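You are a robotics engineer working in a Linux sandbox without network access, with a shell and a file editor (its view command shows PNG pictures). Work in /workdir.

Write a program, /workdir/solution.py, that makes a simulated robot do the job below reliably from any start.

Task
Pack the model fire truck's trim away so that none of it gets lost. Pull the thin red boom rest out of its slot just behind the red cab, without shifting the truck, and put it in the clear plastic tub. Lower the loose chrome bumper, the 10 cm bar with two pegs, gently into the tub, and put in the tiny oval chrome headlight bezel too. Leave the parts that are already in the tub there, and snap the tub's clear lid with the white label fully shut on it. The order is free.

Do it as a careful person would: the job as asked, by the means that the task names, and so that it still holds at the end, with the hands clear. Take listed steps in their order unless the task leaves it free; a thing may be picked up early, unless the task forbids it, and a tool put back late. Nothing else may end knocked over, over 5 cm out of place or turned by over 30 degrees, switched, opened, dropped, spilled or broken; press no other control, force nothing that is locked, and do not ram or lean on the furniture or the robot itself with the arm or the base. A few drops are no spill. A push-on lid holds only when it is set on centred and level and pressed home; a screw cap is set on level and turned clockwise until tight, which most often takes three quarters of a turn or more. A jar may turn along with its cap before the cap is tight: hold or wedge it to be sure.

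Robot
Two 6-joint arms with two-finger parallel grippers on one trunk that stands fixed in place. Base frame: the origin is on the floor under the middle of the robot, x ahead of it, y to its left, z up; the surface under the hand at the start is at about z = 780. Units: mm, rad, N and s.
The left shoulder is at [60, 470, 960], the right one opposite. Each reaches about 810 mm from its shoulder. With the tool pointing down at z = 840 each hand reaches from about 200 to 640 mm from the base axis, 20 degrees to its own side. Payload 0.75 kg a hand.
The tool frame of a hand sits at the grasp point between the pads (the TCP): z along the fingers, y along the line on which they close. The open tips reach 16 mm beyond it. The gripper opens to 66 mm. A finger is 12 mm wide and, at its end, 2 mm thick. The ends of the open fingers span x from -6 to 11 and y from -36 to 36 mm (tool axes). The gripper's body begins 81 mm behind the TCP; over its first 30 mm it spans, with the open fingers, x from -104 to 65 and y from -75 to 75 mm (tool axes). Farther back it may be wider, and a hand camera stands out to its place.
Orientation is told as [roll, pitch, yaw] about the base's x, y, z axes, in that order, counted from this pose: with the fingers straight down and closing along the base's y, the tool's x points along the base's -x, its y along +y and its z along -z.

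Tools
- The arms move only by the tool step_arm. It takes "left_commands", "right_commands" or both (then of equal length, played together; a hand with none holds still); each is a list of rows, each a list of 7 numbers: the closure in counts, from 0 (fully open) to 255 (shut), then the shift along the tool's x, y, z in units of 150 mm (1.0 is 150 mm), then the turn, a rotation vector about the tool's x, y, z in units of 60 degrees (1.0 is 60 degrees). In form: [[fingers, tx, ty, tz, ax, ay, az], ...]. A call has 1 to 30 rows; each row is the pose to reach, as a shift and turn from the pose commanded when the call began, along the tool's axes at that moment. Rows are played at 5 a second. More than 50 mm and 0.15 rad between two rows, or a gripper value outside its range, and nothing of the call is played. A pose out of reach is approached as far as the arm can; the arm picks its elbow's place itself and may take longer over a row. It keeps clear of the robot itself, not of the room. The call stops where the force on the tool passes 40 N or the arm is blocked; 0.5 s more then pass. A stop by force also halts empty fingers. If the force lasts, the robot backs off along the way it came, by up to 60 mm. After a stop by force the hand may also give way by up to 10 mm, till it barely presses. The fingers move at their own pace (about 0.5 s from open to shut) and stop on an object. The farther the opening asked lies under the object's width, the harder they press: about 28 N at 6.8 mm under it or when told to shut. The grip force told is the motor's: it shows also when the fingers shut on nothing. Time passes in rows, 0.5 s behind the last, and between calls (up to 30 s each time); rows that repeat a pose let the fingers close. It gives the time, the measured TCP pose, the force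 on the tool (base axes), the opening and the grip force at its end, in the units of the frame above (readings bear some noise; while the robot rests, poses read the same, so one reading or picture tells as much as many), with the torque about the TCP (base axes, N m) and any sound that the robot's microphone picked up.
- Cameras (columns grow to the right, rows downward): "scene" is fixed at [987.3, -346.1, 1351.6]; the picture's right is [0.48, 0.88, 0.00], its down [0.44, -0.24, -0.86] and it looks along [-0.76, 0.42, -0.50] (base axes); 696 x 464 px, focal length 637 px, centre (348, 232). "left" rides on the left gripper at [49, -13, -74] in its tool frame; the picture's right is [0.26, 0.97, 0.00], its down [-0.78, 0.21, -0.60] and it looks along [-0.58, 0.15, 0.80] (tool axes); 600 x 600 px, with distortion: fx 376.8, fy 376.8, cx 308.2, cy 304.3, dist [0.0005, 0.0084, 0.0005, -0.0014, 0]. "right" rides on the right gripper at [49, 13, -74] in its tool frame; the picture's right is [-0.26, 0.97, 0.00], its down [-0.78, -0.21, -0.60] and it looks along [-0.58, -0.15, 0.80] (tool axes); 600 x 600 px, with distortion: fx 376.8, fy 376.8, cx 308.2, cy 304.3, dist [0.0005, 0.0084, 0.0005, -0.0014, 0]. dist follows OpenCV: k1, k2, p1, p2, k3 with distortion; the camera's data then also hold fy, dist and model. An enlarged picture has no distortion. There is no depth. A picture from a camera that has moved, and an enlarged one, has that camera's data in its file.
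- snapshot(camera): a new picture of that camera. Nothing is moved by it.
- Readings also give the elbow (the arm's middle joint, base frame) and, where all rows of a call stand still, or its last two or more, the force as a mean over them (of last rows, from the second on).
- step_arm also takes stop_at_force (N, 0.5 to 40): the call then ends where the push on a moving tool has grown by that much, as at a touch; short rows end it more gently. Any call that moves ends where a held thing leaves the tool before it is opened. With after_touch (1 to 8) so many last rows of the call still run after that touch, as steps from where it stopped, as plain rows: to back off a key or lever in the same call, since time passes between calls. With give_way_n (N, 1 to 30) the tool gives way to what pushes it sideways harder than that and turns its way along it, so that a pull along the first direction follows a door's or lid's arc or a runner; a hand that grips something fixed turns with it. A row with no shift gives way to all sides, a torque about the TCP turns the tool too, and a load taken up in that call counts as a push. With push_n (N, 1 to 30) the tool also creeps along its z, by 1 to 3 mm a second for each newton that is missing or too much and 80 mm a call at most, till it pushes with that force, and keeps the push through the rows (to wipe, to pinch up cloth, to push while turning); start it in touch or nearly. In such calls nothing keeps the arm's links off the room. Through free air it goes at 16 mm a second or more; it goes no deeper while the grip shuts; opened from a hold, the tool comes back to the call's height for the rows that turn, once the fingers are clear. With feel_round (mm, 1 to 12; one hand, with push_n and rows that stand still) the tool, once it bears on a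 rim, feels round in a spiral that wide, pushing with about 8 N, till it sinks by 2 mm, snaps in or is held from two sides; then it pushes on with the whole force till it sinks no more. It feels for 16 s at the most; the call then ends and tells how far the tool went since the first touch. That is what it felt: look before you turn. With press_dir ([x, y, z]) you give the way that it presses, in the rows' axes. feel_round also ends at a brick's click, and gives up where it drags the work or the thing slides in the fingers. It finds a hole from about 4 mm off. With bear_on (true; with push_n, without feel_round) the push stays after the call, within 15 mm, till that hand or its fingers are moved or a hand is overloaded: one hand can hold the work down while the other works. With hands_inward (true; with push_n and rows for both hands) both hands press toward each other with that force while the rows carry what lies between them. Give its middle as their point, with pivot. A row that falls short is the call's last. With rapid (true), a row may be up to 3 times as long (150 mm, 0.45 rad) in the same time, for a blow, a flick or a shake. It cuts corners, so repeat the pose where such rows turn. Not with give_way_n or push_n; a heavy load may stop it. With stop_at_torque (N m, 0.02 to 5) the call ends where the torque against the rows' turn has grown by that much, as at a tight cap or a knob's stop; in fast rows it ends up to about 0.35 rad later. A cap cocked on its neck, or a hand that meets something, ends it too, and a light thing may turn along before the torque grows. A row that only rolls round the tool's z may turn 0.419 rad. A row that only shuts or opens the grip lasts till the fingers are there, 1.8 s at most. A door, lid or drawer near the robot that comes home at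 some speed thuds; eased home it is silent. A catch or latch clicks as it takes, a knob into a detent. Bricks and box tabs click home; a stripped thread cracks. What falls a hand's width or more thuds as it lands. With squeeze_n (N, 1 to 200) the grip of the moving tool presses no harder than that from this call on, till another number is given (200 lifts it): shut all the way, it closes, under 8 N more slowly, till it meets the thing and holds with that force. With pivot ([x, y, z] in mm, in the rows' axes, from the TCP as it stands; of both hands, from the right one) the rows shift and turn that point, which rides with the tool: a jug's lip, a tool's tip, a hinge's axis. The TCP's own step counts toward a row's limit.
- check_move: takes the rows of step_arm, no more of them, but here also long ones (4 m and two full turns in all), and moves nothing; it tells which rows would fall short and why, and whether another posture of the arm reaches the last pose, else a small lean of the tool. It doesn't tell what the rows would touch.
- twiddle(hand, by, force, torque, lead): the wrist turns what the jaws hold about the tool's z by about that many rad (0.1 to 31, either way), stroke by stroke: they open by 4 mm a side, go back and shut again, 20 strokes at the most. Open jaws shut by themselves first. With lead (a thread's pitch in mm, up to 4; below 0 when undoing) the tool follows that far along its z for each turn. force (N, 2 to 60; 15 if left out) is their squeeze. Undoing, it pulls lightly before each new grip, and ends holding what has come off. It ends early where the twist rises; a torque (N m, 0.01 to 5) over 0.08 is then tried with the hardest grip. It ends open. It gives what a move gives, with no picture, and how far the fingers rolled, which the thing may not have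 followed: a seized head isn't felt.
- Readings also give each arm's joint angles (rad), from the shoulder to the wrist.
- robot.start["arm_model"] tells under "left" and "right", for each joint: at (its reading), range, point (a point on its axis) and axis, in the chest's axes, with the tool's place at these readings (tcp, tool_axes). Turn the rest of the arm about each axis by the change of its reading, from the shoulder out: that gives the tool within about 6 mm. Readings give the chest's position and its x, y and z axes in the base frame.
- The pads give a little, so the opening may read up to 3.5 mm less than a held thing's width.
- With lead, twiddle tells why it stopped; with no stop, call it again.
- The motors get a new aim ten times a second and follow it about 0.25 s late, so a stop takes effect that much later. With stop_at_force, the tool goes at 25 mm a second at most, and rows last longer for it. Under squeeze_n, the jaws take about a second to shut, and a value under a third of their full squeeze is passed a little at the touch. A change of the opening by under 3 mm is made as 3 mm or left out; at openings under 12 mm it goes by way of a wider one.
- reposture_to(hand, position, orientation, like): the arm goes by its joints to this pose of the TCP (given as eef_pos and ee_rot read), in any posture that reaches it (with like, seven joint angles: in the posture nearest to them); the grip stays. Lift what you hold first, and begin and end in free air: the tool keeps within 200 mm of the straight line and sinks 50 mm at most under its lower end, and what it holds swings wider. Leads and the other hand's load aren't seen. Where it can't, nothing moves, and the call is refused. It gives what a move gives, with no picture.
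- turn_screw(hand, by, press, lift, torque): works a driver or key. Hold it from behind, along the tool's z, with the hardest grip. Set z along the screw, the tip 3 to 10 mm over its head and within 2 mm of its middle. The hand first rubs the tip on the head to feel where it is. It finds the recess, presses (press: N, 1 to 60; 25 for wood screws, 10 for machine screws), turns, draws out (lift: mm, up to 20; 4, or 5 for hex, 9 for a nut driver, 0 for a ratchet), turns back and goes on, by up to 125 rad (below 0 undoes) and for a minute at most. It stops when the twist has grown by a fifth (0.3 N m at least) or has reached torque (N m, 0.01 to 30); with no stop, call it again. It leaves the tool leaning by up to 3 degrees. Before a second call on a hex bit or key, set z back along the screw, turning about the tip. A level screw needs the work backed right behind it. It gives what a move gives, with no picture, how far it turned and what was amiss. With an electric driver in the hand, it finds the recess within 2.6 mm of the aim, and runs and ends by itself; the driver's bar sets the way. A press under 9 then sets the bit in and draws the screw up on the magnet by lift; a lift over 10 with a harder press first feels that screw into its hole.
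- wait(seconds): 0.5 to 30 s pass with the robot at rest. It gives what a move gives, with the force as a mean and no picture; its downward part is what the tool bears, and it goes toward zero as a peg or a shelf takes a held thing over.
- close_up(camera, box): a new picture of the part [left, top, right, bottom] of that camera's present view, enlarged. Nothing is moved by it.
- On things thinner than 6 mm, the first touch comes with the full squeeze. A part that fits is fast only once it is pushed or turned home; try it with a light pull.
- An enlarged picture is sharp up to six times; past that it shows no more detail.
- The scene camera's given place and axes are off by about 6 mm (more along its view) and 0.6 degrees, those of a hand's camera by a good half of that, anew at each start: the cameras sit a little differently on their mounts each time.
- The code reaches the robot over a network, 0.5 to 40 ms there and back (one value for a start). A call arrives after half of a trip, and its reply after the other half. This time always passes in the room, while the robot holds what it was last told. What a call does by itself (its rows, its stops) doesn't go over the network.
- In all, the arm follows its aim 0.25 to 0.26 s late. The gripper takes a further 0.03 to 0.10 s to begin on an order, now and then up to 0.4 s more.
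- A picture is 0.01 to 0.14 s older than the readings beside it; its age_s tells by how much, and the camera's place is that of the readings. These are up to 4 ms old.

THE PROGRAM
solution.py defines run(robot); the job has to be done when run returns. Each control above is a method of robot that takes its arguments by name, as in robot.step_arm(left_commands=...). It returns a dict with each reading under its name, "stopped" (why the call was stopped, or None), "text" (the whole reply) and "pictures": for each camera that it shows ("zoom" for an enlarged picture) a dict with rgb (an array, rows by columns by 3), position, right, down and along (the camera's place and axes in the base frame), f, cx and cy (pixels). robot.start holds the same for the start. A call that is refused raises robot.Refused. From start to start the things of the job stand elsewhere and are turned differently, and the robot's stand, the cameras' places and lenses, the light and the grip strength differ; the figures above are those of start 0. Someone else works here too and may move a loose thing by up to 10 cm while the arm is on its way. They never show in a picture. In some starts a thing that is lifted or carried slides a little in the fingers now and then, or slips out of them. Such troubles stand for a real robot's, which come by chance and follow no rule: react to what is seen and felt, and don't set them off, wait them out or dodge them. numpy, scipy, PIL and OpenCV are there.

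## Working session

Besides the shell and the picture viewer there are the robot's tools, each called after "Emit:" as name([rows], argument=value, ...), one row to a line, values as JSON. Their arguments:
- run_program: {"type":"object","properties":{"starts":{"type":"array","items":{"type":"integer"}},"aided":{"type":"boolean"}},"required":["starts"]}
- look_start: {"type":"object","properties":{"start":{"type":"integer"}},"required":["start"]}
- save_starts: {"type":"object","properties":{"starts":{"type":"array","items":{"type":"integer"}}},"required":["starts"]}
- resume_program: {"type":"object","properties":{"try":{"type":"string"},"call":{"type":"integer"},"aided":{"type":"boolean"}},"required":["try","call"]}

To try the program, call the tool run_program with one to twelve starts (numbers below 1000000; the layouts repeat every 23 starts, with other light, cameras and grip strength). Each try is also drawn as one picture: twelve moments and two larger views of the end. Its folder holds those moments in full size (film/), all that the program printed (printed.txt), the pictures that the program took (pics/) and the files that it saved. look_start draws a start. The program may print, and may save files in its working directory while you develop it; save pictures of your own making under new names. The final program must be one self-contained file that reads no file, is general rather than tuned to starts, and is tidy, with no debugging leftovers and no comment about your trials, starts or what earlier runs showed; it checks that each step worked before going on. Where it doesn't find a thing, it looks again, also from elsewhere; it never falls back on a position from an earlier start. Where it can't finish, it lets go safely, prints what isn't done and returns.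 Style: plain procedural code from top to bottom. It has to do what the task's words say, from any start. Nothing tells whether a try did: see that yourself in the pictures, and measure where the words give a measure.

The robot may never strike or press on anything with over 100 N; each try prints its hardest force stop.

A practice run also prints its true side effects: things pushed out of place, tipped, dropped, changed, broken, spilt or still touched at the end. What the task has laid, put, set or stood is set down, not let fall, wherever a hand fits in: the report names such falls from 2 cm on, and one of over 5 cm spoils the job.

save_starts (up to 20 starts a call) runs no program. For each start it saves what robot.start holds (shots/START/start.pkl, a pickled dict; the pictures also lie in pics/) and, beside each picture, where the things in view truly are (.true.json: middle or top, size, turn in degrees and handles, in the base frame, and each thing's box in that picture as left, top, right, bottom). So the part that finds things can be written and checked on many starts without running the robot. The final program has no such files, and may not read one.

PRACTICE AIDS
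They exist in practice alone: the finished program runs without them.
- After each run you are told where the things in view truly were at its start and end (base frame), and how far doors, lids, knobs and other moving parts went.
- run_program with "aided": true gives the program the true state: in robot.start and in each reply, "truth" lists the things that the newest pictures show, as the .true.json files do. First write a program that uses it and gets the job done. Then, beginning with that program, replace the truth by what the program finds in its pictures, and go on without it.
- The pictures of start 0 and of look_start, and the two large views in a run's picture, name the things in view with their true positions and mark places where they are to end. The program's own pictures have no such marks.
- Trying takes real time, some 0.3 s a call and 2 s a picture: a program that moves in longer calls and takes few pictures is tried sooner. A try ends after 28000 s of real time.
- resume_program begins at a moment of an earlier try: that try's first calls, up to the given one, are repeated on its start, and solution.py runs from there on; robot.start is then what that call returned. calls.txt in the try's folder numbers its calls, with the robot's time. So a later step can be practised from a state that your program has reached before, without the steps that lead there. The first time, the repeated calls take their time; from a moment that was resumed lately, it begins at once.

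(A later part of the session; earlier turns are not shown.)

```bash
cd /workdir; cat src/10_geom.py src/20_view.py src/25_hand.py src/30_rim.py
```

```text
from types import SimpleNamespace

import cv2
import numpy as np
from scipy import fft, ndimage
from scipy.optimize import least_squares
from scipy.spatial.transform import Rotation

# ---------------------------------------------------------------- geometry
# Lengths are in mm and angles in rad. A pose is a 4 x 4 matrix in the base frame.

DEG = np.pi / 180
UP = np.array([0.0, 0.0, 1.0])
TABLE = 780.0
CRUISING = 930.0                # height of the TCP at which the hand clears all that is on the table
TOOL_DOWN = np.diag([-1.0, 1.0, -1.0])
TIP = 16.0                      # fingertips beyond the TCP
PADS = np.array([3.0, 0.0, TIP])  # middle of the fingertips in the tool frame
FULL_OPENING = 66.0
SHOULDER = {"left": np.array([60.0, 470.0, 960.0]), "right": np.array([60.0, -470.0, 960.0])}
OTHER = {"left": "right", "right": "left"}
UPPER_ARM, FOREARM, HAND_LENGTH, ELBOW_OFFSET = 305.8, 299.9, 199.6, 0.1962


def rot_x(a):
    c, s = np.cos(a), np.sin(a)
    return np.array([[1, 0, 0], [0, c, -s], [0, s, c]])


def rot_y(a):
    c, s = np.cos(a), np.sin(a)
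    return np.array([[c, 0, s], [0, 1, 0], [-s, 0, c]])


def rot_z(a):
    c, s = np.cos(a), np.sin(a)
    return np.array([[c, -s, 0], [s, c, 0], [0, 0, 1]])


def rot_of(vector):
    return cv2.Rodrigues(np.asarray(vector, float))[0]


def vector_of(rotation):
    axis = (rotation - rotation.T)[(2, 0, 1), (1, 2, 0)] / 2
    sine = np.linalg.norm(axis)
    return axis * np.arctan2(sine, (np.trace(rotation) - 1) / 2) / max(sine, 1e-12)


def unit(v):
    return v / np.linalg.norm(v, axis=-1, keepdims=True)


def wrap(a, period=2 * np.pi):
    return (a + period / 2) % period - period / 2


def pose(rotation, position):
    result = np.eye(4)
    result[:3, :3], result[:3, 3] = rotation, position
    return result


def flat_pose(x, y, yaw, z=TABLE):
    return pose(rot_z(yaw), (x, y, z))


def inverse(frame):
    return pose(frame[:3, :3].T, -frame[:3, :3].T @ frame[:3, 3])


def apply(frame, points):
    return np.asarray(points, float) @ frame[:3, :3].T + frame[:3, 3]


def shifted(frame, shift):
    return pose(frame[:3, :3], frame[:3, 3] + shift)


def nudged(frame, change):
    """The pose turned about its own origin by change[:3] and shifted by change[3:] (base axes)."""
    return pose(rot_of(change[:3]) @ frame[:3, :3], frame[:3, 3] + change[3:6])


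def difference(a, b):
    """The change that nudges pose b into pose a."""
    return np.r_[vector_of(a[:3, :3] @ b[:3, :3].T), a[:3, 3] - b[:3, 3]]


def yaw_of(frame):
    return np.arctan2(frame[1, 0], frame[0, 0])


def tilt_of(frame):
    return np.arccos(np.clip(frame[2, 2], -1, 1))


def forward_kinematics(hand, q):
    waist = rot_z(q[0])
    forearm = waist @ rot_y(q[1] + q[2])
    tool = forearm @ rot_z(q[3]) @ rot_y(q[4]) @ rot_z(q[5])
    elbow = SHOULDER[hand] + (waist @ rot_y(q[1] + ELBOW_OFFSET))[:, 2] * UPPER_ARM
    return pose(tool, elbow + forearm[:, 2] * FOREARM + tool[:, 2] * HAND_LENGTH)


def wrist_of(hand, tool):
    """The wrist's place as seen from the shoulder."""
    return tool[:3, 3] - tool[:3, 2] * HAND_LENGTH - SHOULDER[hand]


def inverse_kinematics(hand, tool):
    wrist = wrist_of(hand, tool)
    span = min(np.linalg.norm(wrist), UPPER_ARM + FOREARM - 0.3)
    lean = np.arctan2(np.hypot(wrist[0], wrist[1]), wrist[2])
    above = np.arccos(np.clip((UPPER_ARM ** 2 + span ** 2 - FOREARM ** 2) / (2 * UPPER_ARM * span), -1, 1))
    below = np.arccos(np.clip((FOREARM ** 2 + span ** 2 - UPPER_ARM ** 2) / (2 * FOREARM * span), -1, 1))
    waist, shoulder = np.arctan2(wrist[1], wrist[0]), lean - above - ELBOW_OFFSET
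    rest = (rot_z(waist) @ rot_y(lean + below)).T @ tool[:3, :3]
    return np.array([waist, shoulder, lean + below - shoulder, np.arctan2(rest[1, 2], rest[0, 2]),
                     np.arccos(np.clip(rest[2, 2], -1, 1)), np.arctan2(rest[2, 1], -rest[2, 0])])


def true_tool(arm, q):
    """Where the tool is at these joint readings; arm.errors holds the joints' offsets and the shoulder's shift."""
    return shifted(forward_kinematics(arm.hand, q + arm.errors[:6]), arm.errors[6:])


def joints_for(arm, tool):
    return inverse_kinematics(arm.hand, shifted(tool, -arm.errors[6:])) - arm.errors[:6]


def reachable(arm, tool, span=590.0):
    """Whether the arm reaches this pose with room to spare in every joint."""
    q = joints_for(arm, tool)
    read = np.linalg.norm(wrist_of(arm.hand, forward_kinematics(arm.hand, q)))
    return bool(250 < np.linalg.norm(wrist_of(arm.hand, tool)) < 602 and read < span and q[1] < 1.15
                and abs(q[3]) < 1.9 and 0.3 < q[4] < 2.08 and abs(q[5]) < 2.85)


# ---------------------------------------------------------------- pictures

def nominal_mount(hand):
    """The hand camera's pose in the tool frame, as drawn."""
    side = 1 if hand == "right" else -1
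    axes = np.array([[-0.2559 * side, 0.9667, 0.0], [-0.7758, -0.2055 * side, -0.5966],
                     [-0.5769, -0.1521 * side, 0.8026]])
    return pose(Rotation.from_matrix(axes.T).as_matrix(), (48.6, 12.95 * side, -74.5))


def plain_view(picture):
    """A picture with its lens and the camera's place as told."""
    axes = Rotation.from_matrix(np.array([picture["right"], picture["down"], picture["along"]]).T)
    dist = picture.get("dist")
    return SimpleNamespace(rgb=np.ascontiguousarray(picture["rgb"]), shade=np.array(picture["rgb"], np.float32),
                           focal=np.array([picture["f"], picture.get("fy") or picture["f"]]),
                           centre=np.array([picture["cx"], picture["cy"]]),
                           dist=np.zeros(5) if dist is None else np.asarray(dist, float),
                           camera=pose(axes.as_matrix(), picture["position"]))


def view_of(arm, picture):
    """A hand's picture, with the joint readings behind it and the fingers' opening."""
    view = plain_view(picture)
    view.arm, view.opening, view.shade = arm, arm.opening, None
    view.q = inverse_kinematics(arm.hand, view.camera @ inverse(nominal_mount(arm.hand)))
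    return renewed(view)


def renewed(view):
    """The view with its camera's place worked out from what is now known of the arm."""
    view.camera = true_tool(view.arm, view.q) @ view.arm.mount
    return view


def to_pixels(view, points):
    """Pixels of points given in the camera's own frame."""
    depth = np.maximum(points[..., 2], 1.0)
    x, y = np.clip(points[..., 0] / depth, -1.5, 1.5), np.clip(points[..., 1] / depth, -1.5, 1.5)
    k1, k2, p1, p2, k3 = view.dist
    r2 = x * x + y * y
    gain = 1 + r2 * (k1 + r2 * (k2 + r2 * k3))
    bent = np.stack([x * gain + 2 * p1 * x * y + p2 * (r2 + 2 * x * x),
                     y * gain + p1 * (r2 + 2 * y * y) + 2 * p2 * x * y], -1)
    return bent * view.focal + view.centre


def project(view, points):
    return to_pixels(view, apply(inverse(view.camera), points))


def sample(image, pixels):
    """The image's values at these pixels (an array of rows by columns by 2); NaN outside it."""
    return cv2.remap(image, pixels.astype(np.float32), None, cv2.INTER_LINEAR,
                     borderMode=cv2.BORDER_CONSTANT, borderValue=(np.nan,) * 4)


def clear_of_fingers(view):
    """The picture as floats, with NaN where the hand's own fingers are."""
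    if view.shade is None:
        hidden = np.zeros(view.rgb.shape[:2], np.uint8)
        for side in (1, -1):
            for piece in (FINGER_HULL[:8], FINGER_HULL[4:]):
                corners = (piece + (0, view.opening / 2, 0)) * (1, side, 1)
                pixels = to_pixels(view, apply(inverse(view.arm.mount), corners))
                cv2.fillConvexPoly(hidden, cv2.convexHull(pixels.astype(np.int32)), 1)
        hidden = cv2.dilate(hidden, np.ones((7, 7), np.uint8)) > 0
        view.shade = np.where(hidden[..., None], np.nan, view.rgb).astype(np.float32)
    return view.shade


def plan_grid(frame, half, step):
    """A grid of points in a frame's x-y plane: columns run along its x, rows along its y."""
    x, y = np.meshgrid(np.arange(-half[0], half[0] + step / 2, step), np.arange(-half[1], half[1] + step / 2, step))
    return apply(frame, np.stack([x, y, np.zeros_like(x)], -1))


def plan_picture(view, grid):
    """What the picture shows at the grid's points, smoothed so that a coarse grid misses no line."""
    step = np.linalg.norm(grid[0, 1] - grid[0, 0])
    nearest = np.linalg.norm(grid[::8, ::8] - view.camera[:3, 3], axis=-1).min()
    blur = 0.4 * step * view.focal[0] / nearest
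    image = clear_of_fingers(view)
    return sample(cv2.GaussianBlur(image, (0, 0), blur) if blur > 0.6 else image, project(view, grid))


def across_line(view, frame, points, tangents):
    """Pixels of a line's points (given in frame) and the unit normals to the line's picture."""
    to_camera = inverse(view.camera) @ frame
    pixels = to_pixels(view, apply(to_camera, points))
    along = unit(to_pixels(view, apply(to_camera, points + 0.1 * tangents)) - pixels + 1e-12)
    return pixels, along[:, ::-1] * (1, -1)


def find_across(image, pixels, normals, reach, order, width=1.0):
    """Seeks a rising edge (order 1) or a bright line (order 2) along each normal.

    Gives the pixels found and their strengths, 0 where there is none within reach."""
    margin = int(8 * width + 4)
    offsets = np.arange(-round(2 * reach) - margin, round(2 * reach) + margin + 1) / 2
    lines = pixels[:, None] + offsets[:, None] * normals[:, None]
    along = (normals[:, ::-1] * (1, -1))[:, None]
    profile = np.mean([sample(image, lines + k * along) for k in (-2, -1, 0, 1, 2)], 0)
    seen = np.isfinite(profile[:, margin // 2:-(margin // 2)]).all(1)
    profile = np.nan_to_num(profile - np.nan_to_num(profile[:, [len(offsets) // 2]]))
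    response = ndimage.gaussian_filter1d(profile, 2 * width, axis=1, order=order)[:, margin:-margin]
    response *= (2 * width) ** order * (1 if order == 1 else -1)
    best = response.argmax(1)
    inner = np.clip(best, 1, response.shape[1] - 2)
    before, peak, after = (response[np.arange(len(best)), inner + k] for k in (-1, 0, 1))
    fine = np.clip(0.5 * (before - after) / np.minimum(before - 2 * peak + after, -1e-9), -1, 1)
    found = pixels + (offsets[margin + inner] + fine / 2)[:, None] * normals
    return found, np.where(seen & (best == inner), np.maximum(peak, 0), 0.0), seen


def settle_pose(frame, misfit, prior, scale, rounds=4):
    """Robust Gauss-Newton fit of a pose; gives the pose and the misfit's information matrix."""
    steps = np.diag([1e-4] * 3 + [1e-2] * 3)
    for _ in range(rounds):
        errors, pulls = misfit(frame), prior(frame)
        trials = [nudged(frame, step) for step in steps]
        slopes = np.stack([misfit(t) - errors for t in trials], 1) / steps.diagonal()
        springs = np.stack([prior(t) - pulls for t in trials], 1) / steps.diagonal()
        weights = 1 / (scale ** 2 + errors ** 2) / 4
        information = slopes.T @ (slopes * weights[:, None])
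        frame = nudged(frame, -np.linalg.solve(information + springs.T @ springs,
                                               slopes.T @ (weights * errors) + springs.T @ pulls))
    return frame, information


# ---------------------------------------------------------------- where the hand truly is

# Corners that enclose a finger, from its tip back to its root (tool frame, y from its inner face).
FINGER_HULL = np.array([(x, y, z) for z, xs, thick in ((16.4, (-2.2, 8.2), 1.8), (-30, (-12.5, 19.5), 17.5),
                                                       (-55, (-24, 29), 27)) for x in xs for y in (0, thick)], float)

BODY = np.array([(x, y, z) for x in np.linspace(-104, 65, 8) for y in np.linspace(-75, 75, 7) for z in (-81, -111)])


def hand_points(opening):
    """Points on the outside of the fingers and of the gripper's body (tool frame)."""
    tip, middle, root = FINGER_HULL.reshape(3, 4, 3)
    rings = ([tip + share * (middle - tip) for share in np.linspace(0, 1, 13)]
             + [middle + share * (root - middle) for share in (0.25, 0.5, 0.75, 1.0)])
    finger = np.vstack(rings) + (0, opening / 2, 0)
    return np.vstack([finger, finger * (1, -1, 1), BODY])


def finger_edges(hand, opening):
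    """Points and tangents of the fingers' outline as the hand's camera sees it (tool frame)."""
    points, tangents = [], []
    for side, far_x, top in ((1, -5.8, (16.4, 13.6)), (-1, -9.2, (16.6, 12.3))):
        side *= 1 if hand == "right" else -1
        outer, inner, far = (8.0, 1.6, 16.2), (8.0, 0, 16.2), (-2.0, 0, 16.2)
        for start, end, count in (((*top, -20), outer, 14), (inner, far, 6), (far, (far_x, 0, -20), 14)):
            start, end = ((np.array(p) + (0, opening / 2, 0)) * (1, side, 1) for p in (start, end))
            points.append(start + np.linspace(0.15, 0.85, count)[:, None] * (end - start))
            tangents.append(np.tile(-side * unit(end - start), (count, 1)))
    return np.vstack(points), np.vstack(tangents)


def calibrate_mount(view):
    """Finds how the camera sits on the hand from the open fingers' outline. Tells whether it did."""
    arm = view.arm
    image = np.minimum(view.rgb.max(2), 150).astype(np.float32) / 100
    points, tangents = finger_edges(arm.hand, view.opening)
    drawn = nominal_mount(arm.hand)
    mount, spread = drawn, np.array([0.3 * DEG] * 3 + [3.0] * 3)
    for reach in (34, 20, 10, 5, 3):
        pixels, normals = across_line(view, view.camera @ inverse(mount), points, tangents)
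        found, strength, _ = find_across(image, pixels, normals, reach, 1)
        good = strength > 0.08

        def misfit(trial):
            return ((to_pixels(view, apply(inverse(trial), points)) - found) * normals).sum(1)[good]

        mount, _ = settle_pose(mount, misfit, lambda trial: difference(trial, drawn) / spread, reach / 6)
    if np.sum(np.abs(misfit(mount)) < 1.0) < 0.75 * len(points):
        return False
    arm.mount = mount
    view.camera, view.shade = true_tool(arm, view.q) @ mount, None
    return True


# ---------------------------------------------------------------- the clear tub and its lid
# Both show as pale lines on the wood: rounded rectangles of (half length, half width,
# corner radius, height). Their frames lie in their undersides, with x along the length.

TUB_RIM, TUB_FLOOR = (91.0, 63.1, 49.2, 49.2), (81.9, 54.0, 40.2, 1.0)
LID_PANEL, LID_CREST = (85.1, 57.2, 43.4, 1.0), (88.1, 60.2, 46.5, 7.0)
LABEL = np.array([(-48.9, -43.3), (-45.3, -45.0), (-41.8, -45.1), (-15.1, -40.7), (17.3, -38.3), (25.3, -38.2),
                  (51.5, -40.0), (56.1, -39.7), (59.8, -38.0), (62.0, -35.7), (63.3, -32.7), (63.7, -30.3),
                  (61.7, 11.0), (61.0, 15.4), (59.5, 17.7), (57.9, 19.2), (55.7, 20.2), (53.0, 20.5),
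                  (-34.0, 16.5), (-37.2, 16.0), (-40.5, 13.7), (-42.3, 9.7), (-47.7, -18.2), (-52.2, -33.0),
                  (-52.5, -37.0), (-51.5, -40.4)])
HALF_TURN = flat_pose(0, 0, np.pi, 0)


def along_polygon(corners, height, count=160):
    """Evenly spread points on a closed polygon, and their tangents."""
    ring = np.vstack([corners, corners[:1]])
    run = np.r_[0, np.cumsum(np.linalg.norm(np.diff(ring, axis=0), axis=1))]
    at = np.arange(count) * run[-1] / count
    before, points, after = (np.c_[np.interp((at + k) % run[-1], run, ring[:, 0]),
                                   np.interp((at + k) % run[-1], run, ring[:, 1]), np.full(count, height)]
                             for k in (-1, 0, 1))
    return points, unit(after - before)


def outline(shape, count=160):
    """Evenly spread points on a rounded rectangle, anticlockwise, and their tangents."""
    length, width, radius, height = shape
    turn = (np.arange(4)[:, None] + np.linspace(0, 1, 40)).ravel() * np.pi / 2
    corners = np.repeat([(1, 1), (-1, 1), (-1, -1), (1, -1)], 40, 0) * (length - radius, width - radius)
    return along_polygon(corners + radius * np.c_[np.cos(turn), np.sin(turn)], height, count)


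def depth_inside(shape, points):
    """How far points (in the shape's frame) lie inside a rounded rectangle; below 0 outside."""
    beyond = np.abs(points[..., :2]) - (shape[0] - shape[2], shape[1] - shape[2])
    return shape[2] - np.linalg.norm(np.maximum(beyond, 0), axis=-1) - np.minimum(beyond.max(-1), 0)


def paleness(image):
    return np.log(image[..., 2] + 20)


def ring_candidates(view, shape, centre, half, count=3):
    """Flat poses at which a ring of this shape best follows the picture's pale lines."""
    grid = plan_grid(flat_pose(*centre[:2], 0, centre[2] + shape[3]), half, 1.0)
    pale = paleness(plan_picture(view, grid))
    xx, yy, xy = (ndimage.gaussian_filter(pale, 1.3, order=o, truncate=3.5) for o in ((0, 2), (2, 0), (1, 1)))
    lines = np.nan_to_num((xx - yy) + 2j * xy) * (np.nan_to_num(xx + yy) < 0)
    lines /= np.hypot(np.abs(lines), 0.02)
    lines = (cv2.GaussianBlur(lines.real, (0, 0), 2.2) + 1j * cv2.GaussianBlur(lines.imag, (0, 0), 2.2))[::2, ::2]
    size = [fft.next_fast_len(n + 52) for n in lines.shape]
    spectrum = fft.fft2(lines.astype(np.complex64), size)
    points, tangents = outline(shape, 240)
    best, best_yaw = np.full(lines.shape, -np.inf), np.zeros(lines.shape)
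    for yaw in np.arange(0, 180, 7.5) * DEG:
        heading = np.exp(2j * (np.arctan2(tangents[:, 1], tangents[:, 0]) + yaw))
        for scale in (0.95, 1.0, 1.05):
            cells = np.round(points @ rot_z(yaw).T * scale / 2).astype(int)
            stencil = np.zeros(size, np.complex64)
            np.add.at(stencil, (cells[:, 1], cells[:, 0]), heading)
            score = fft.ifft2(spectrum * np.conj(fft.fft2(stencil))).real[:lines.shape[0], :lines.shape[1]]
            best_yaw[score > best] = yaw
            best = np.maximum(best, score)
    found = []
    for _ in range(count):
        row, column = np.unravel_index(best.argmax(), best.shape)
        found.append(flat_pose(*grid[2 * row, 2 * column, :2], best_yaw[row, column], centre[2]))
        best[max(row - 5, 0):row + 6, max(column - 5, 0):column + 6] = -np.inf
    return found


def pale_line(shape):
    return (*outline(shape), 2, 0.012)


def fit_lines(view, guess, stages, slack):
    """Fits a pose to the picture's lines, from wide searches to narrow ones.

    A stage is (lines, reach in mm), and a line is (points, tangents, order, least strength).
    slack is how far the pose may be from the guess (tilt, turn, sideways, height). Gives the
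    pose, the share of each last line that the picture bears out, and the share in view."""
    pale = paleness(clear_of_fingers(view))
    spread = np.array([slack[0], slack[0], slack[1], slack[2], slack[2], slack[3]])
    frame = guess
    for lines, reach in stages:
        per_mm = view.focal[0] / np.linalg.norm(frame[:3, 3] - view.camera[:3, 3])
        width, reach = max(0.9, 0.5 * per_mm), max(1.5, reach * per_mm)
        points, targets, normals, counts = [], [], [], []
        for ring, tangents, order, least in lines:
            pixels, across = across_line(view, frame, ring, tangents)
            found, strength, seen = find_across(pale, pixels, across, reach, order, width)
            good = strength > least
            points.append(ring[good]), targets.append(found[good]), normals.append(across[good])
            counts.append((good.sum(), seen.sum()))
        points, targets, normals = np.vstack(points), np.vstack(targets), np.vstack(normals)
        if len(points) < 25:
            return SimpleNamespace(pose=guess, support=np.zeros(len(stages[-1][0])), in_view=0.0, information=None)

        def misfit(trial):
            return ((project(view, apply(trial, points)) - targets) * normals).sum(1)

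        frame, information = settle_pose(frame, misfit, lambda trial: difference(trial, guess) / spread,
                                         max(0.3, reach / 5))
    close = np.split(np.abs(misfit(frame)) < 0.5 * width + 0.1, np.cumsum([c[0] for c in counts])[:-1])
    return SimpleNamespace(pose=frame, information=information, in_view=np.mean([c[1] for c in counts]) / 160,
                           support=np.array([c.sum() / max(n[1], 40) for c, n in zip(close, counts)]))


LOOSE = (3 * DEG, 10 * DEG, 15.0, 12.0)
ANYHOW = (20 * DEG, 10 * DEG, 15.0, 20.0)
LYING = (0.4 * DEG, 10 * DEG, 15.0, 1.0)
FIXED = (0.2 * DEG, 0.2 * DEG, 0.3, 0.3)


def fit_tub(view, guess, slack=LOOSE, reach=8.0):
    rim = [pale_line(TUB_RIM)]
    both = rim + [pale_line(TUB_FLOOR)]
    stages = [(rim, reach), (rim, reach / 2), (rim, 2.0), (both, 3.0), (both, 1.5), (both, 1.0)]
    return fit_lines(view, guess, stages, slack)


def fit_lid(view, guess, slack=LOOSE, reach=10.0):
    label = [(*along_polygon(LABEL, 1.0), 1, 0.04)]
    both = label + [pale_line(LID_PANEL)]
    stages = [(label, reach), (label, reach / 2), (label, 2.5), (label, 1.5), (both, 2.0), (both, 1.3), (both, 1.0)]
    return fit_lines(view, guess, stages, slack)
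```

```bash
cd /workdir; cat src/40_move.py src/50_calib.py src/60_parts.py
```

```text
# ---------------------------------------------------------------- moving

# Friction makes each joint trail its aim by this much, against the way it last went.
FRICTION = np.array([2.0, 19.0, 7.0, 1.2, 3.5, 3.5]) * 1e-3
STIFFNESS = np.array([43.0, 265.0, 227.0, 10.4, 37.0, 10.4]) * 1e3     # N mm per rad
RUN_UP = 34.0
SMALL_TURN = np.array([0.7, 1.5, 2.5, 2.0, 2.0, 3.0]) * 1e-3


def new_arm(robot, hand):
    arm = SimpleNamespace(robot=robot, hand=hand, mount=nominal_mount(hand), mount_known=False,
                          errors=np.zeros(9), way=np.zeros(6), grip=0.0, load=None, snaps=0)
    take_readings(arm, robot.start)
    arm.aim = forward_kinematics(hand, arm.q)
    return arm


def take_readings(arm, reply):
    turn = Rotation.from_euler("xyz", reply[arm.hand + "_ee_rot"]).as_matrix()
    arm.q = inverse_kinematics(arm.hand, pose(turn @ TOOL_DOWN, reply[arm.hand + "_eef_pos"]))
    arm.opening = float(reply[arm.hand + "_grip_width"])
    arm.force = np.array(reply[arm.hand + "_wrist_force"], float)
    arm.reply = reply


def tool_now(arm):
    return true_tool(arm, arm.q)


def aim_for(arm, q, way):
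    """The aim that holds the joints at q when each has come this way (-1 to 1)."""
    sag = np.array([0.0, 3 - 17 * np.sin(q[1] + ELBOW_OFFSET), 0.0, 0.0, 0.0, 0.0]) * 1e-3
    return forward_kinematics(arm.hand, q + sag + way * FRICTION)


def play(arm, aims, **options):
    """Sends the arm's aim through these poses in one call. Gives the reason for a stop, if any."""
    rows = []
    for aim in aims:
        step = inverse(arm.aim) @ aim
        rows.append([arm.grip, *(step[:3, 3] / 150).tolist(), *(vector_of(step[:3, :3]) / (60 * DEG)).tolist()])
    reply = arm.robot.step_arm(**{arm.hand + "_commands": rows}, **options)
    take_readings(arm, reply)
    arm.snaps += any(line.startswith("heard") and "snap" in line for line in reply["text"].splitlines())
    arm.aim = aims[-1]
    if reply["stopped"]:
        arm.way = np.zeros(6)
        arm.aim = aim_for(arm, arm.q, arm.way)
    return reply["stopped"]


def joint_path(arm, q, goal, step):
    """Joint readings from q along a straight line of the TCP; the wrist rolls the way its range allows."""
    start, last = true_tool(arm, q), joints_for(arm, goal)
    shift = goal[:3, 3] - start[:3, 3]
    count = int(np.ceil(max(np.linalg.norm(shift) / step, np.abs(last - q).max() / (step / 250), 1)))
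    path = []
    for share in np.arange(1, count + 1) / count:
        pointing = unit((1 - share) * start[:3, 2] + share * goal[:3, 2])
        across = unit(np.cross((1, 0, 0) if abs(pointing[0]) < 0.8 else (0, 1, 0), pointing))
        between = joints_for(arm, pose(np.c_[np.cross(across, pointing), across, pointing], start[:3, 3] + share * shift))
        path.append(np.r_[between[:5], q[5] + share * (last[5] - q[5])])
    return path


def move(arm, *goals, step=35.0, rest=1, free=True, **options):
    """Moves the TCP straight through true poses at `step` mm a row, leading each joint by its friction.

    After a move that ends in free air, the readings tell anew where the arm's aim lies."""
    path = [arm.q]
    for goal in goals:
        path += joint_path(arm, path[-1], goal, step)
    aims, run = [arm.aim], np.zeros(6)
    for turn, q in zip(np.diff(path, axis=0), path[1:]):
        arm.way = np.clip(arm.way + turn / SMALL_TURN, -1, 1)
        run = np.where(run * turn > 0, run, 0) + turn
        last = aims[-1]
        change = difference(aim_for(arm, q, arm.way), last)
        pieces = int(max(np.linalg.norm(change[:3]) / 0.14, np.linalg.norm(change[3:]) / min(47, step + 5))) + 1
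        aims += [nudged(last, change * k / pieces) for k in range(1, pieces + 1)]
    aims = aims[1:] + aims[-1:] * rest
    for first in range(0, len(aims), 21):
        stopped = play(arm, aims[first:first + 21], **options)
        if stopped:
            return stopped
    if free:
        within = (inverse_kinematics(arm.hand, arm.aim) - inverse_kinematics(arm.hand, aim_for(arm, arm.q, 0))) / FRICTION
        arm.way = np.where(np.abs(run) > 4 * SMALL_TURN, arm.way, np.clip(within, -1, 1))
        arm.aim = aim_for(arm, arm.q, arm.way)
    return None


def outward_and_down(arm, goal):
    """A way in on which waist, shoulder and elbow all keep turning, so that none of them sticks."""
    return rot_z(bearing(arm, goal[:3, 3])) @ unit(np.array([0.62, 0.16, -0.77]))


def fingers_off(arm, goal):
    return apply(goal, PADS) - apply(tool_now(arm), PADS)


def nudge(arm, shift, step=5.0, rest=2, **options):
    """Shifts the aim as it stands, which keeps the lag of a move that goes on the same way."""
    count = int(np.linalg.norm(shift) / step) + 1
    return play(arm, [shifted(arm.aim, shift * min(k / count, 1)) for k in range(1, count + rest + 1)], **options)


def arrive(arm, goal, way=None, within=1.2, tries=3):
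    """Brings the fingertips to a pose in ever shorter steps. Tells whether they came near enough."""
    way = outward_and_down(arm, goal) if way is None else way
    for _ in range(tries):
        if (move(arm, shifted(goal, -RUN_UP * way), step=25) or move(arm, shifted(goal, -20 * way), step=5, rest=2)
                or any(nudge(arm, share * fingers_off(arm, goal)) for share in (0.45, 0.55, 1.0))):
            return False
        if np.linalg.norm(fingers_off(arm, goal)) < within:
            break
    return bool(np.linalg.norm(fingers_off(arm, goal)) < within + 1.5)


def bear_down(arm, q, force, rows=4):
    """Leans the fingertips straight down on what they touch at q, by loading each joint for that force alone."""
    heights = [apply(forward_kinematics(arm.hand, q + 1e-4 * turn), PADS)[2] for turn in np.vstack([np.zeros(6), np.eye(6)])]
    turns = -force * (np.array(heights[1:]) - heights[0]) / 1e-4 / STIFFNESS
    arm.way = np.clip(turns / (4 * SMALL_TURN), -1, 1)
    start = arm.aim
    change = difference(aim_for(arm, q + turns, arm.way), start)
    return play(arm, [nudged(start, change * min(k / rows, 1)) for k in range(1, rows + 3)])


def set_fingers(arm, opening, rows=4, **options):
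    arm.grip = float(np.clip(255 * (1 - opening / FULL_OPENING), 0, 255))
    play(arm, [arm.aim] * rows, **options)


def travel(arm, goal, height=CRUISING, **options):
    """Goes to a pose by way of this height, unless it is close by. Gives the reason for a stop, if any."""
    now = tool_now(arm)
    far = np.linalg.norm(goal[:2, 3] - now[:2, 3]) > 25 or np.linalg.norm(difference(goal, now)[:3]) > 25 * DEG
    over = [shifted(end, (height - end[2, 3]) * UP) for end in (now, goal) if far and end[2, 3] < height - 5]
    return move(arm, *over, goal, rest=2, **options)


def park(arm):
    """Takes the hand out of the other's way; with something in it, no higher than it has to."""
    height = CRUISING - 30 if arm.load else 1020
    travel(arm, pose(TOOL_DOWN, (330, SHOULDER[arm.hand][1], height)), min(height, CRUISING))


def snapshot(arm):
    view = view_of(arm, arm.robot.snapshot(camera=arm.hand)["pictures"][arm.hand])
    if not arm.mount_known and arm.opening > FULL_OPENING - 2:
        arm.mount_known = calibrate_mount(view)
    return view


def box_round(view, point, half):
    """The part of a picture that shows what lies within `half` mm of a point."""
    shape = np.array(view.rgb.shape[1::-1])
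    size = np.clip(half * view.focal[0] / apply(inverse(view.camera), point)[2], 50, 0.47 * shape.min())
    middle = np.clip(project(view, point), size, shape - size)
    return [int(round(edge)) for edge in (*(middle - size), *(middle + size))]


def close_up(view, point, half):
    """An enlarged picture of a point's surroundings, by the same hand at the same place."""
    arm = view.arm
    return view_of(arm, arm.robot.close_up(camera=arm.hand, box=box_round(view, point, half))["pictures"]["zoom"])


def from_afar(robot, point, half):
    """An enlarged picture of a point's surroundings by the fixed camera."""
    box = box_round(plain_view(robot.start["pictures"]["scene"]), point, half)
    return plain_view(robot.close_up(camera="scene", box=box)["pictures"]["zoom"])


def tool_at(tip, yaw, lean=0.0, toward=0.0):
    """The tool pose with the fingertips at `tip`, closing across `yaw`, and pointing `lean` off straight down."""
    rotation = rot_z(toward) @ rot_y(-lean) @ rot_z(yaw - toward) @ TOOL_DOWN
    return pose(rotation, tip - rotation @ PADS)


def tool_looking_at(arm, target, distance, yaw, slant, pixel=(0.0, -0.3)):
    """The tool pose whose camera sees the target from that far, slanted from straight down.

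    The target shows at `pixel` (in focal lengths from the centre), clear of the fingers."""
    sight = arm.mount[:3, :3] @ unit(np.array([*pixel, 1.0]))
    rotation = rot_z(yaw) @ rot_y(np.arctan2(-sight[0], sight[2]) - slant) @ TOOL_DOWN
    return pose(rotation, target - rotation @ (arm.mount[:3, 3] + distance * sight))


def bearing(arm, point):
    return np.arctan2(*(point[:2] - SHOULDER[arm.hand][:2])[::-1])


def viewpoint(arm, target, distance, yaw=0.0, slant=15 * DEG, lowest=CRUISING - TIP):
    """A pose within reach, with the whole hand above `lowest`, that shows the target about as wished; or None."""
    wishes = [(abs(turn) / 40 + abs(lean) / 15 + farther / 40, turn * DEG, lean * DEG, farther)
              for turn in range(-180, 180, 20) for lean in (-10, 0, 10, 20, 30) for farther in (0, 25, 50, 90)]
    for _, turn, lean, farther in sorted(wishes):
        tool = tool_looking_at(arm, target, distance + farther, yaw + turn, slant + lean)
        if (tool[0, 3] > 250 and tool[2, 2] < -0.75 and reachable(arm, tool, 580)
                and apply(tool, hand_points(FULL_OPENING))[:, 2].min() > lowest):
            return tool
    return None


# ---------------------------------------------------------------- finding the tub and the lid

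FIT = {"tub": fit_tub, "lid": fit_lid}


def seek_ring(view, name, centre, half=(150, 150), slack=LOOSE):
    """The fit of the tub or the lid round this place and at about its height, or None."""
    guesses = ring_candidates(view, TUB_RIM if name == "tub" else LID_CREST, centre, half)
    if name == "lid":
        guesses += [guess @ HALF_TURN for guess in guesses]
    best = max((FIT[name](view, guess, slack) for guess in guesses), key=lambda fit: fit.support.min())
    if best.support.min() > 0.3:
        best = max(best, FIT[name](view, best.pose, slack, 4.0), key=lambda fit: fit.support.min())
    return best if best.support.min() > 0.5 and best.in_view > 0.4 else None


def levelled(frame, z=TABLE):
    return flat_pose(frame[0, 3], frame[1, 3], yaw_of(frame), z)


# ---------------------------------------------------------------- calibration
# The joints read a few degrees off. The tub and the lid lie level on the table and look the
# same from everywhere, which gives those errors away.

# For each arm: six joint offsets, the shoulder's shift and the camera's turn about the fingertips.
ERROR_SPREAD = np.r_[np.array([1.0, 1.0, 1.0, 3.0, 2.0, 3.0]) * DEG, 2.0, 2.0, 2.0, [0.35 * DEG] * 3]


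def sighting_of(view, name, fit):
    model = np.diag([0.25 * DEG, 0.25 * DEG, 0.15 * DEG, 0.6, 0.6, 0.5]) ** 2
    spread = model + np.linalg.inv(fit.information + 1e-3 * np.eye(6))
    return SimpleNamespace(view=view, hand=view.arm.hand, name=name, seen=view.arm.mount @ inverse(view.camera) @ fit.pose,
                           weight=np.linalg.cholesky(np.linalg.inv(spread)).T, support=fit.support.min())


def camera_turn(errors):
    turn = rot_of(errors[9:])
    return pose(turn, PADS - turn @ PADS)


def solve_errors(sightings, spells):
    """Fits both arms' errors and one resting place for each spell; spells[i] names that of sighting i."""
    names = sorted(set(spells))

    def errors_in(values):
        return {"left": values[:12] * ERROR_SPREAD, "right": values[12:24] * ERROR_SPREAD}

    def placed(errors):
        turns = {hand: camera_turn(errors[hand]) for hand in errors}
        return [true_tool(SimpleNamespace(hand=s.hand, errors=errors[s.hand][:9]), s.view.q) @ turns[s.hand] @ s.seen
                for s in sightings]

    def misfit(values):
        places = dict(zip(names, values[24:].reshape(-1, 3)))
        rows = []
        for s, spell, frame in zip(sightings, spells, placed(errors_in(values))):
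            x, y, yaw = places[spell]
            rows.append(s.weight @ (-frame[1, 2], frame[0, 2], wrap(yaw_of(frame) - yaw, np.pi), *(frame[:3, 3] - (x, y, TABLE))))
        return np.r_[np.ravel(rows), values[:24]]

    firsts = [placed(errors_in(np.zeros(24)))[spells.index(name)] for name in names]
    values = np.r_[np.zeros(24), np.ravel([(f[0, 3], f[1, 3], yaw_of(f)) for f in firsts])]
    for loss, scale in (("soft_l1", 4.0), ("cauchy", 2.5)):
        result = least_squares(misfit, values, loss=loss, f_scale=scale, x_scale="jac", max_nfev=15, ftol=1e-3)
        values = result.x
    return SimpleNamespace(errors=errors_in(values), cost=result.cost,
                           places=[flat_pose(*values[24:].reshape(-1, 3)[names.index(spell)]) for spell in spells],
                           agrees=np.linalg.norm(result.fun[:-24].reshape(-1, 6), axis=1) < 5.0)


def fit_errors(sightings):
    """The best account of the sightings, allowing that a thing was moved between two of them."""
    best = solve_errors(sightings, [(s.name, 0) for s in sightings])
    for name in ("tub", "lid"):
        own = [i for i, s in enumerate(sightings) if s.name == name]
        if np.sum(~best.agrees[own]) > 1:
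            for cut in own[1:]:
                other = solve_errors(sightings, [(s.name, int(s.name == name and i >= cut)) for i, s in enumerate(sightings)])
                other.cost += 8.0
                best = min(best, other, key=lambda account: account.cost)
    return best


def settle_errors(world):
    """Gives the arms the errors that their sightings tell, fitting each picture anew with them."""
    for last in (False, True):
        account = fit_errors(world.sightings)
        for hand, arm in world.arms.items():
            arm.errors, arm.mount = account.errors[hand][:9], camera_turn(account.errors[hand]) @ arm.mount
        for i, (s, place) in enumerate(zip(world.sightings, account.places)):
            s.seen = camera_turn(account.errors[s.hand]) @ s.seen
            again = None if last else FIT[s.name](renewed(s.view), place, reach=4.0)
            if again and again.support.min() > s.support:
                world.sightings[i] = sighting_of(s.view, s.name, again)
            world.places[s.name] = levelled(true_tool(s.view.arm, s.view.q) @ world.sightings[i].seen)
    hands = [s.hand for s, agrees in zip(world.sightings, account.agrees) if agrees]
    return account.agrees.mean() > 0.7 and all(hands.count(hand) >= 4 for hand in world.arms)


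def note_rings(world, view, centre, half):
    """Notes the tub and the lid where this picture shows them."""
    for name in FIT:
        fit = seek_ring(view, name, centre, half)
        if fit:
            world.places[name] = levelled(fit.pose)
            if view.arm.mount_known and fit.in_view > 0.6:
                world.sightings.append(sighting_of(view, name, fit))


def make_way(world, arm):
    other = world.arms[OTHER[arm.hand]]
    if abs(tool_now(other)[1, 3] - SHOULDER[other.hand][1]) > 60:
        park(other)


def look_from(world, arm, tool):
    """Clears the other hand away, goes to this pose and takes a picture past the open fingers."""
    make_way(world, arm)
    travel(arm, tool)
    if arm.opening < FULL_OPENING - 2:
        set_fingers(arm, FULL_OPENING)
    return snapshot(arm)


def survey(world, yaw=0.0, x=370.0):
    """Pictures of the whole table top in front of the robot."""
    views = []
    for hand, side in (("left", 1), ("right", -1)):
        for y in (360, 200, 40):
            target = np.array([x, side * y, TABLE])
            tool = viewpoint(world.arms[hand], target, 340, yaw, 10 * DEG)
            if tool is not None and not world.arms[hand].load:
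                views.append(look_from(world, world.arms[hand], tool))
                note_rings(world, views[-1], target, (190, 260))
    world.views = views


def calibrate(world):
    """Looks at the tub and the lid from all round with both hands. Tells whether the arms' errors are known."""
    for first_turn in (0, 30, -30):
        for arm in world.arms.values():
            for turn, slant, distance in ((-110, 10, 240), (-50, 42, 270), (0, 5, 240), (50, 42, 270), (110, 10, 240)):
                nearest = min(world.places, key=lambda name: abs(world.places[name][1, 3] - SHOULDER[arm.hand][1]))
                target = world.places[nearest if slant > 20 or turn == 0 else "tub"][:3, 3]
                tool = viewpoint(arm, target + 15 * UP, distance, bearing(arm, target) + (first_turn + turn) * DEG, slant * DEG)
                if tool is not None:
                    note_rings(world, look_from(world, arm, tool), target, (210, 260))
        if world.sightings and settle_errors(world):
            return True
    return False


# ---------------------------------------------------------------- the parts' looks
# A part is known by its shape from above, at the height of its upper face. Its frame lies on the
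# table under the place where it is gripped, with x along its length.

def box(left, right, near, far):
    return np.array([(left, near), (right, near), (right, far), (left, far)], float)


def mirrored(half):
    """The polygon of which this is the half with x above 0."""
    return np.vstack([half, np.array(half)[::-1] * (-1, 1)]).astype(float)


def strangeness(plan, step, level=0.35):
    """From 0 to 1, how much each point of a plan picture differs from the surface round it; NaN where unseen."""
    logs = np.log(plan + 20)
    unseen = np.isnan(logs[..., 0])
    apart = np.zeros(unseen.shape, np.float32)
    if unseen.all():
        return apart + np.nan
    every = max(1, round(1.5 / step))
    for feature, weight in ((logs[..., 1], 0.8), (logs[..., 2] - logs[..., 0], 1.3), (logs[..., 0] - logs[..., 1], 1.0)):
        feature = np.where(unseen, 0, feature - np.nanmedian(feature))
        coarse = cv2.medianBlur(np.clip(128 + 70 * feature[::every, ::every], 0, 255).astype(np.uint8), 31)
        ground = cv2.resize((coarse.astype(np.float32) - 128) / 70, feature.shape[::-1])
        apart += (weight * (feature - ground)) ** 2
    return np.where(unseen, np.nan, apart ** 2 / (apart ** 2 + level ** 4))


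def redness(plan, step=None):
    return np.clip((np.log((plan[..., 0] + 20) / (plan[..., 1] + 20)) - 0.5) / 0.3, 0, 1)


def chromeness(plan, step):
    blueness = np.clip((np.log((plan[..., 2] + 20) / (plan[..., 0] + 20)) - 0.2) / 0.2, 0, 1)
    return strangeness(plan, step) * (1 - redness(plan)) * (1 - blueness)


def look(shapes, face, cue, turn, step, sure):
    """Polygons at a height that show by a cue and look the same again after `turn` degrees.

    They are sought in cells of `step` mm, and a score over `sure` in an enlarged picture proves them."""
    return SimpleNamespace(shapes=shapes, face=face, cue=cue, turn=turn * DEG, step=step, sure=sure,
                           radius=np.linalg.norm(np.vstack(shapes), axis=1).max())


HORN_TOP = 88.0
LOOKS = {
    "bumper": look([mirrored([(0, -7.3), (20, -6.6), (30, -5.5), (40, -2.8), (45, 1.5), (48, 5.5), (45, 7.3)]),
                    box(10.3, 13.3, 7, 29), box(-13.3, -10.3, 7, 29)], 7.5, chromeness, 360, 1.5, 0.42),
    "bumper on its face": look([box(-47, 47, -4.5, 4.5)], 12.0, chromeness, 180, 1.5, 0.6),
    "bezel": look([outline((7.5, 3.75, 3.74, 0), 24)[0][:, :2]], 3.5, chromeness, 180, 1.0, 0.62),
    "boom rest": look([mirrored([(18, -8.8), (18, 6), (21, 9), (21, 18.2), (18, 18.2), (17, 8.8)])], 3.0, redness, 360, 1.5, 0.6),
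    "boom rest in its slot": look([box(-26.5, 21, -1.5, 1.5)], HORN_TOP, redness, 360, 1.0, 0.65),
    "cab": look([box(-45, 45, -40, 40)], 95.0, redness, 180, 4.0, 0.5)}


def drawn(polygon, yaw, step, radius):
    """A square mask, 2 * radius + 1 cells wide, of this polygon turned by yaw."""
    fine = np.zeros((4 * (2 * radius + 1),) * 2, np.uint8)
    corners = 4 * (polygon @ rot_z(yaw)[:2, :2].T / step + radius) + 1.5
    cv2.fillPoly(fine, [np.round(corners * 16).astype(np.int32)], 255, shift=4)
    return cv2.resize(fine, None, fx=0.25, fy=0.25, interpolation=cv2.INTER_AREA).astype(np.float32) / 255


def matches(view, name, centre, half, yaws=None, step=None, count=1):
    """The places round `centre` where the picture looks most like this thing, as (score, pose), best first."""
    thing = LOOKS[name]
    step = step or thing.step
    yaws = np.arange(0, thing.turn, min(5.0 * step / thing.radius, 30 * DEG)) if yaws is None else yaws
    grid = plan_grid(flat_pose(*centre[:2], 0, centre[2] + thing.face), half, step)
    shown = np.nan_to_num(thing.cue(plan_picture(view, grid), step), nan=0.3).astype(np.float32)
    best, best_yaw = np.full(shown.shape, -1.0), np.zeros(shown.shape)
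    for yaw in yaws:
        pieces = [drawn(shape, yaw, step, int((thing.radius + 6) / step)) for shape in thing.shapes]
        inside = sum(piece / np.sqrt(piece.sum()) for piece in pieces)
        outside = 1 - np.max(pieces, 0)
        around = outside * (ndimage.distance_transform_edt(outside > 0.5) * step < 5)
        stencil = (inside / inside.sum() - around / around.sum()).astype(np.float32)
        score = cv2.filter2D(shown, -1, stencil, borderType=cv2.BORDER_REPLICATE)
        best_yaw[score > best] = yaw
        best = np.maximum(best, score)
    found = []
    for _ in range(count):
        row, column = np.unravel_index(best.argmax(), best.shape)
        found.append((float(best[row, column]), flat_pose(*grid[row, column, :2], best_yaw[row, column], centre[2])))
        best[np.linalg.norm(grid - grid[row, column], axis=-1) < thing.radius + 8] = -1
    return found


def match_closely(view, name, guess):
    """The score and the pose of a thing near this guess, to a fraction of a millimetre."""
    thing = LOOKS[name]
    half = (thing.radius + 16,) * 2
    yaws = yaw_of(guess) + np.linspace(-1, 1, 17) * min(8.0 / thing.radius, 40 * DEG)
    return matches(view, name, guess[:3, 3], half, yaws, max(0.25, thing.radius / 120))[0]


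FLOOR_HALF = (100, 72)
FLOOR_CELLS = plan_grid(np.eye(4), FLOOR_HALF, 1.0)


def contents_of(tub, views):
    """Which cells of the tub's floor are taken. Glints differ from picture to picture, and so drop out."""
    grid = apply(shifted(tub, 4 * UP), FLOOR_CELLS)
    on_floor = depth_inside(TUB_FLOOR, FLOOR_CELLS) > 1.5
    layers = []
    for view in views:
        strange = strangeness(np.where(on_floor[..., None], plan_picture(view, grid), np.nan), 1.0, 0.15)
        layers.append(np.isnan(strange) | ndimage.binary_dilation(strange > 0.5, iterations=2))
    return ndimage.binary_opening(np.all(layers, 0) & on_floor, iterations=2)
```

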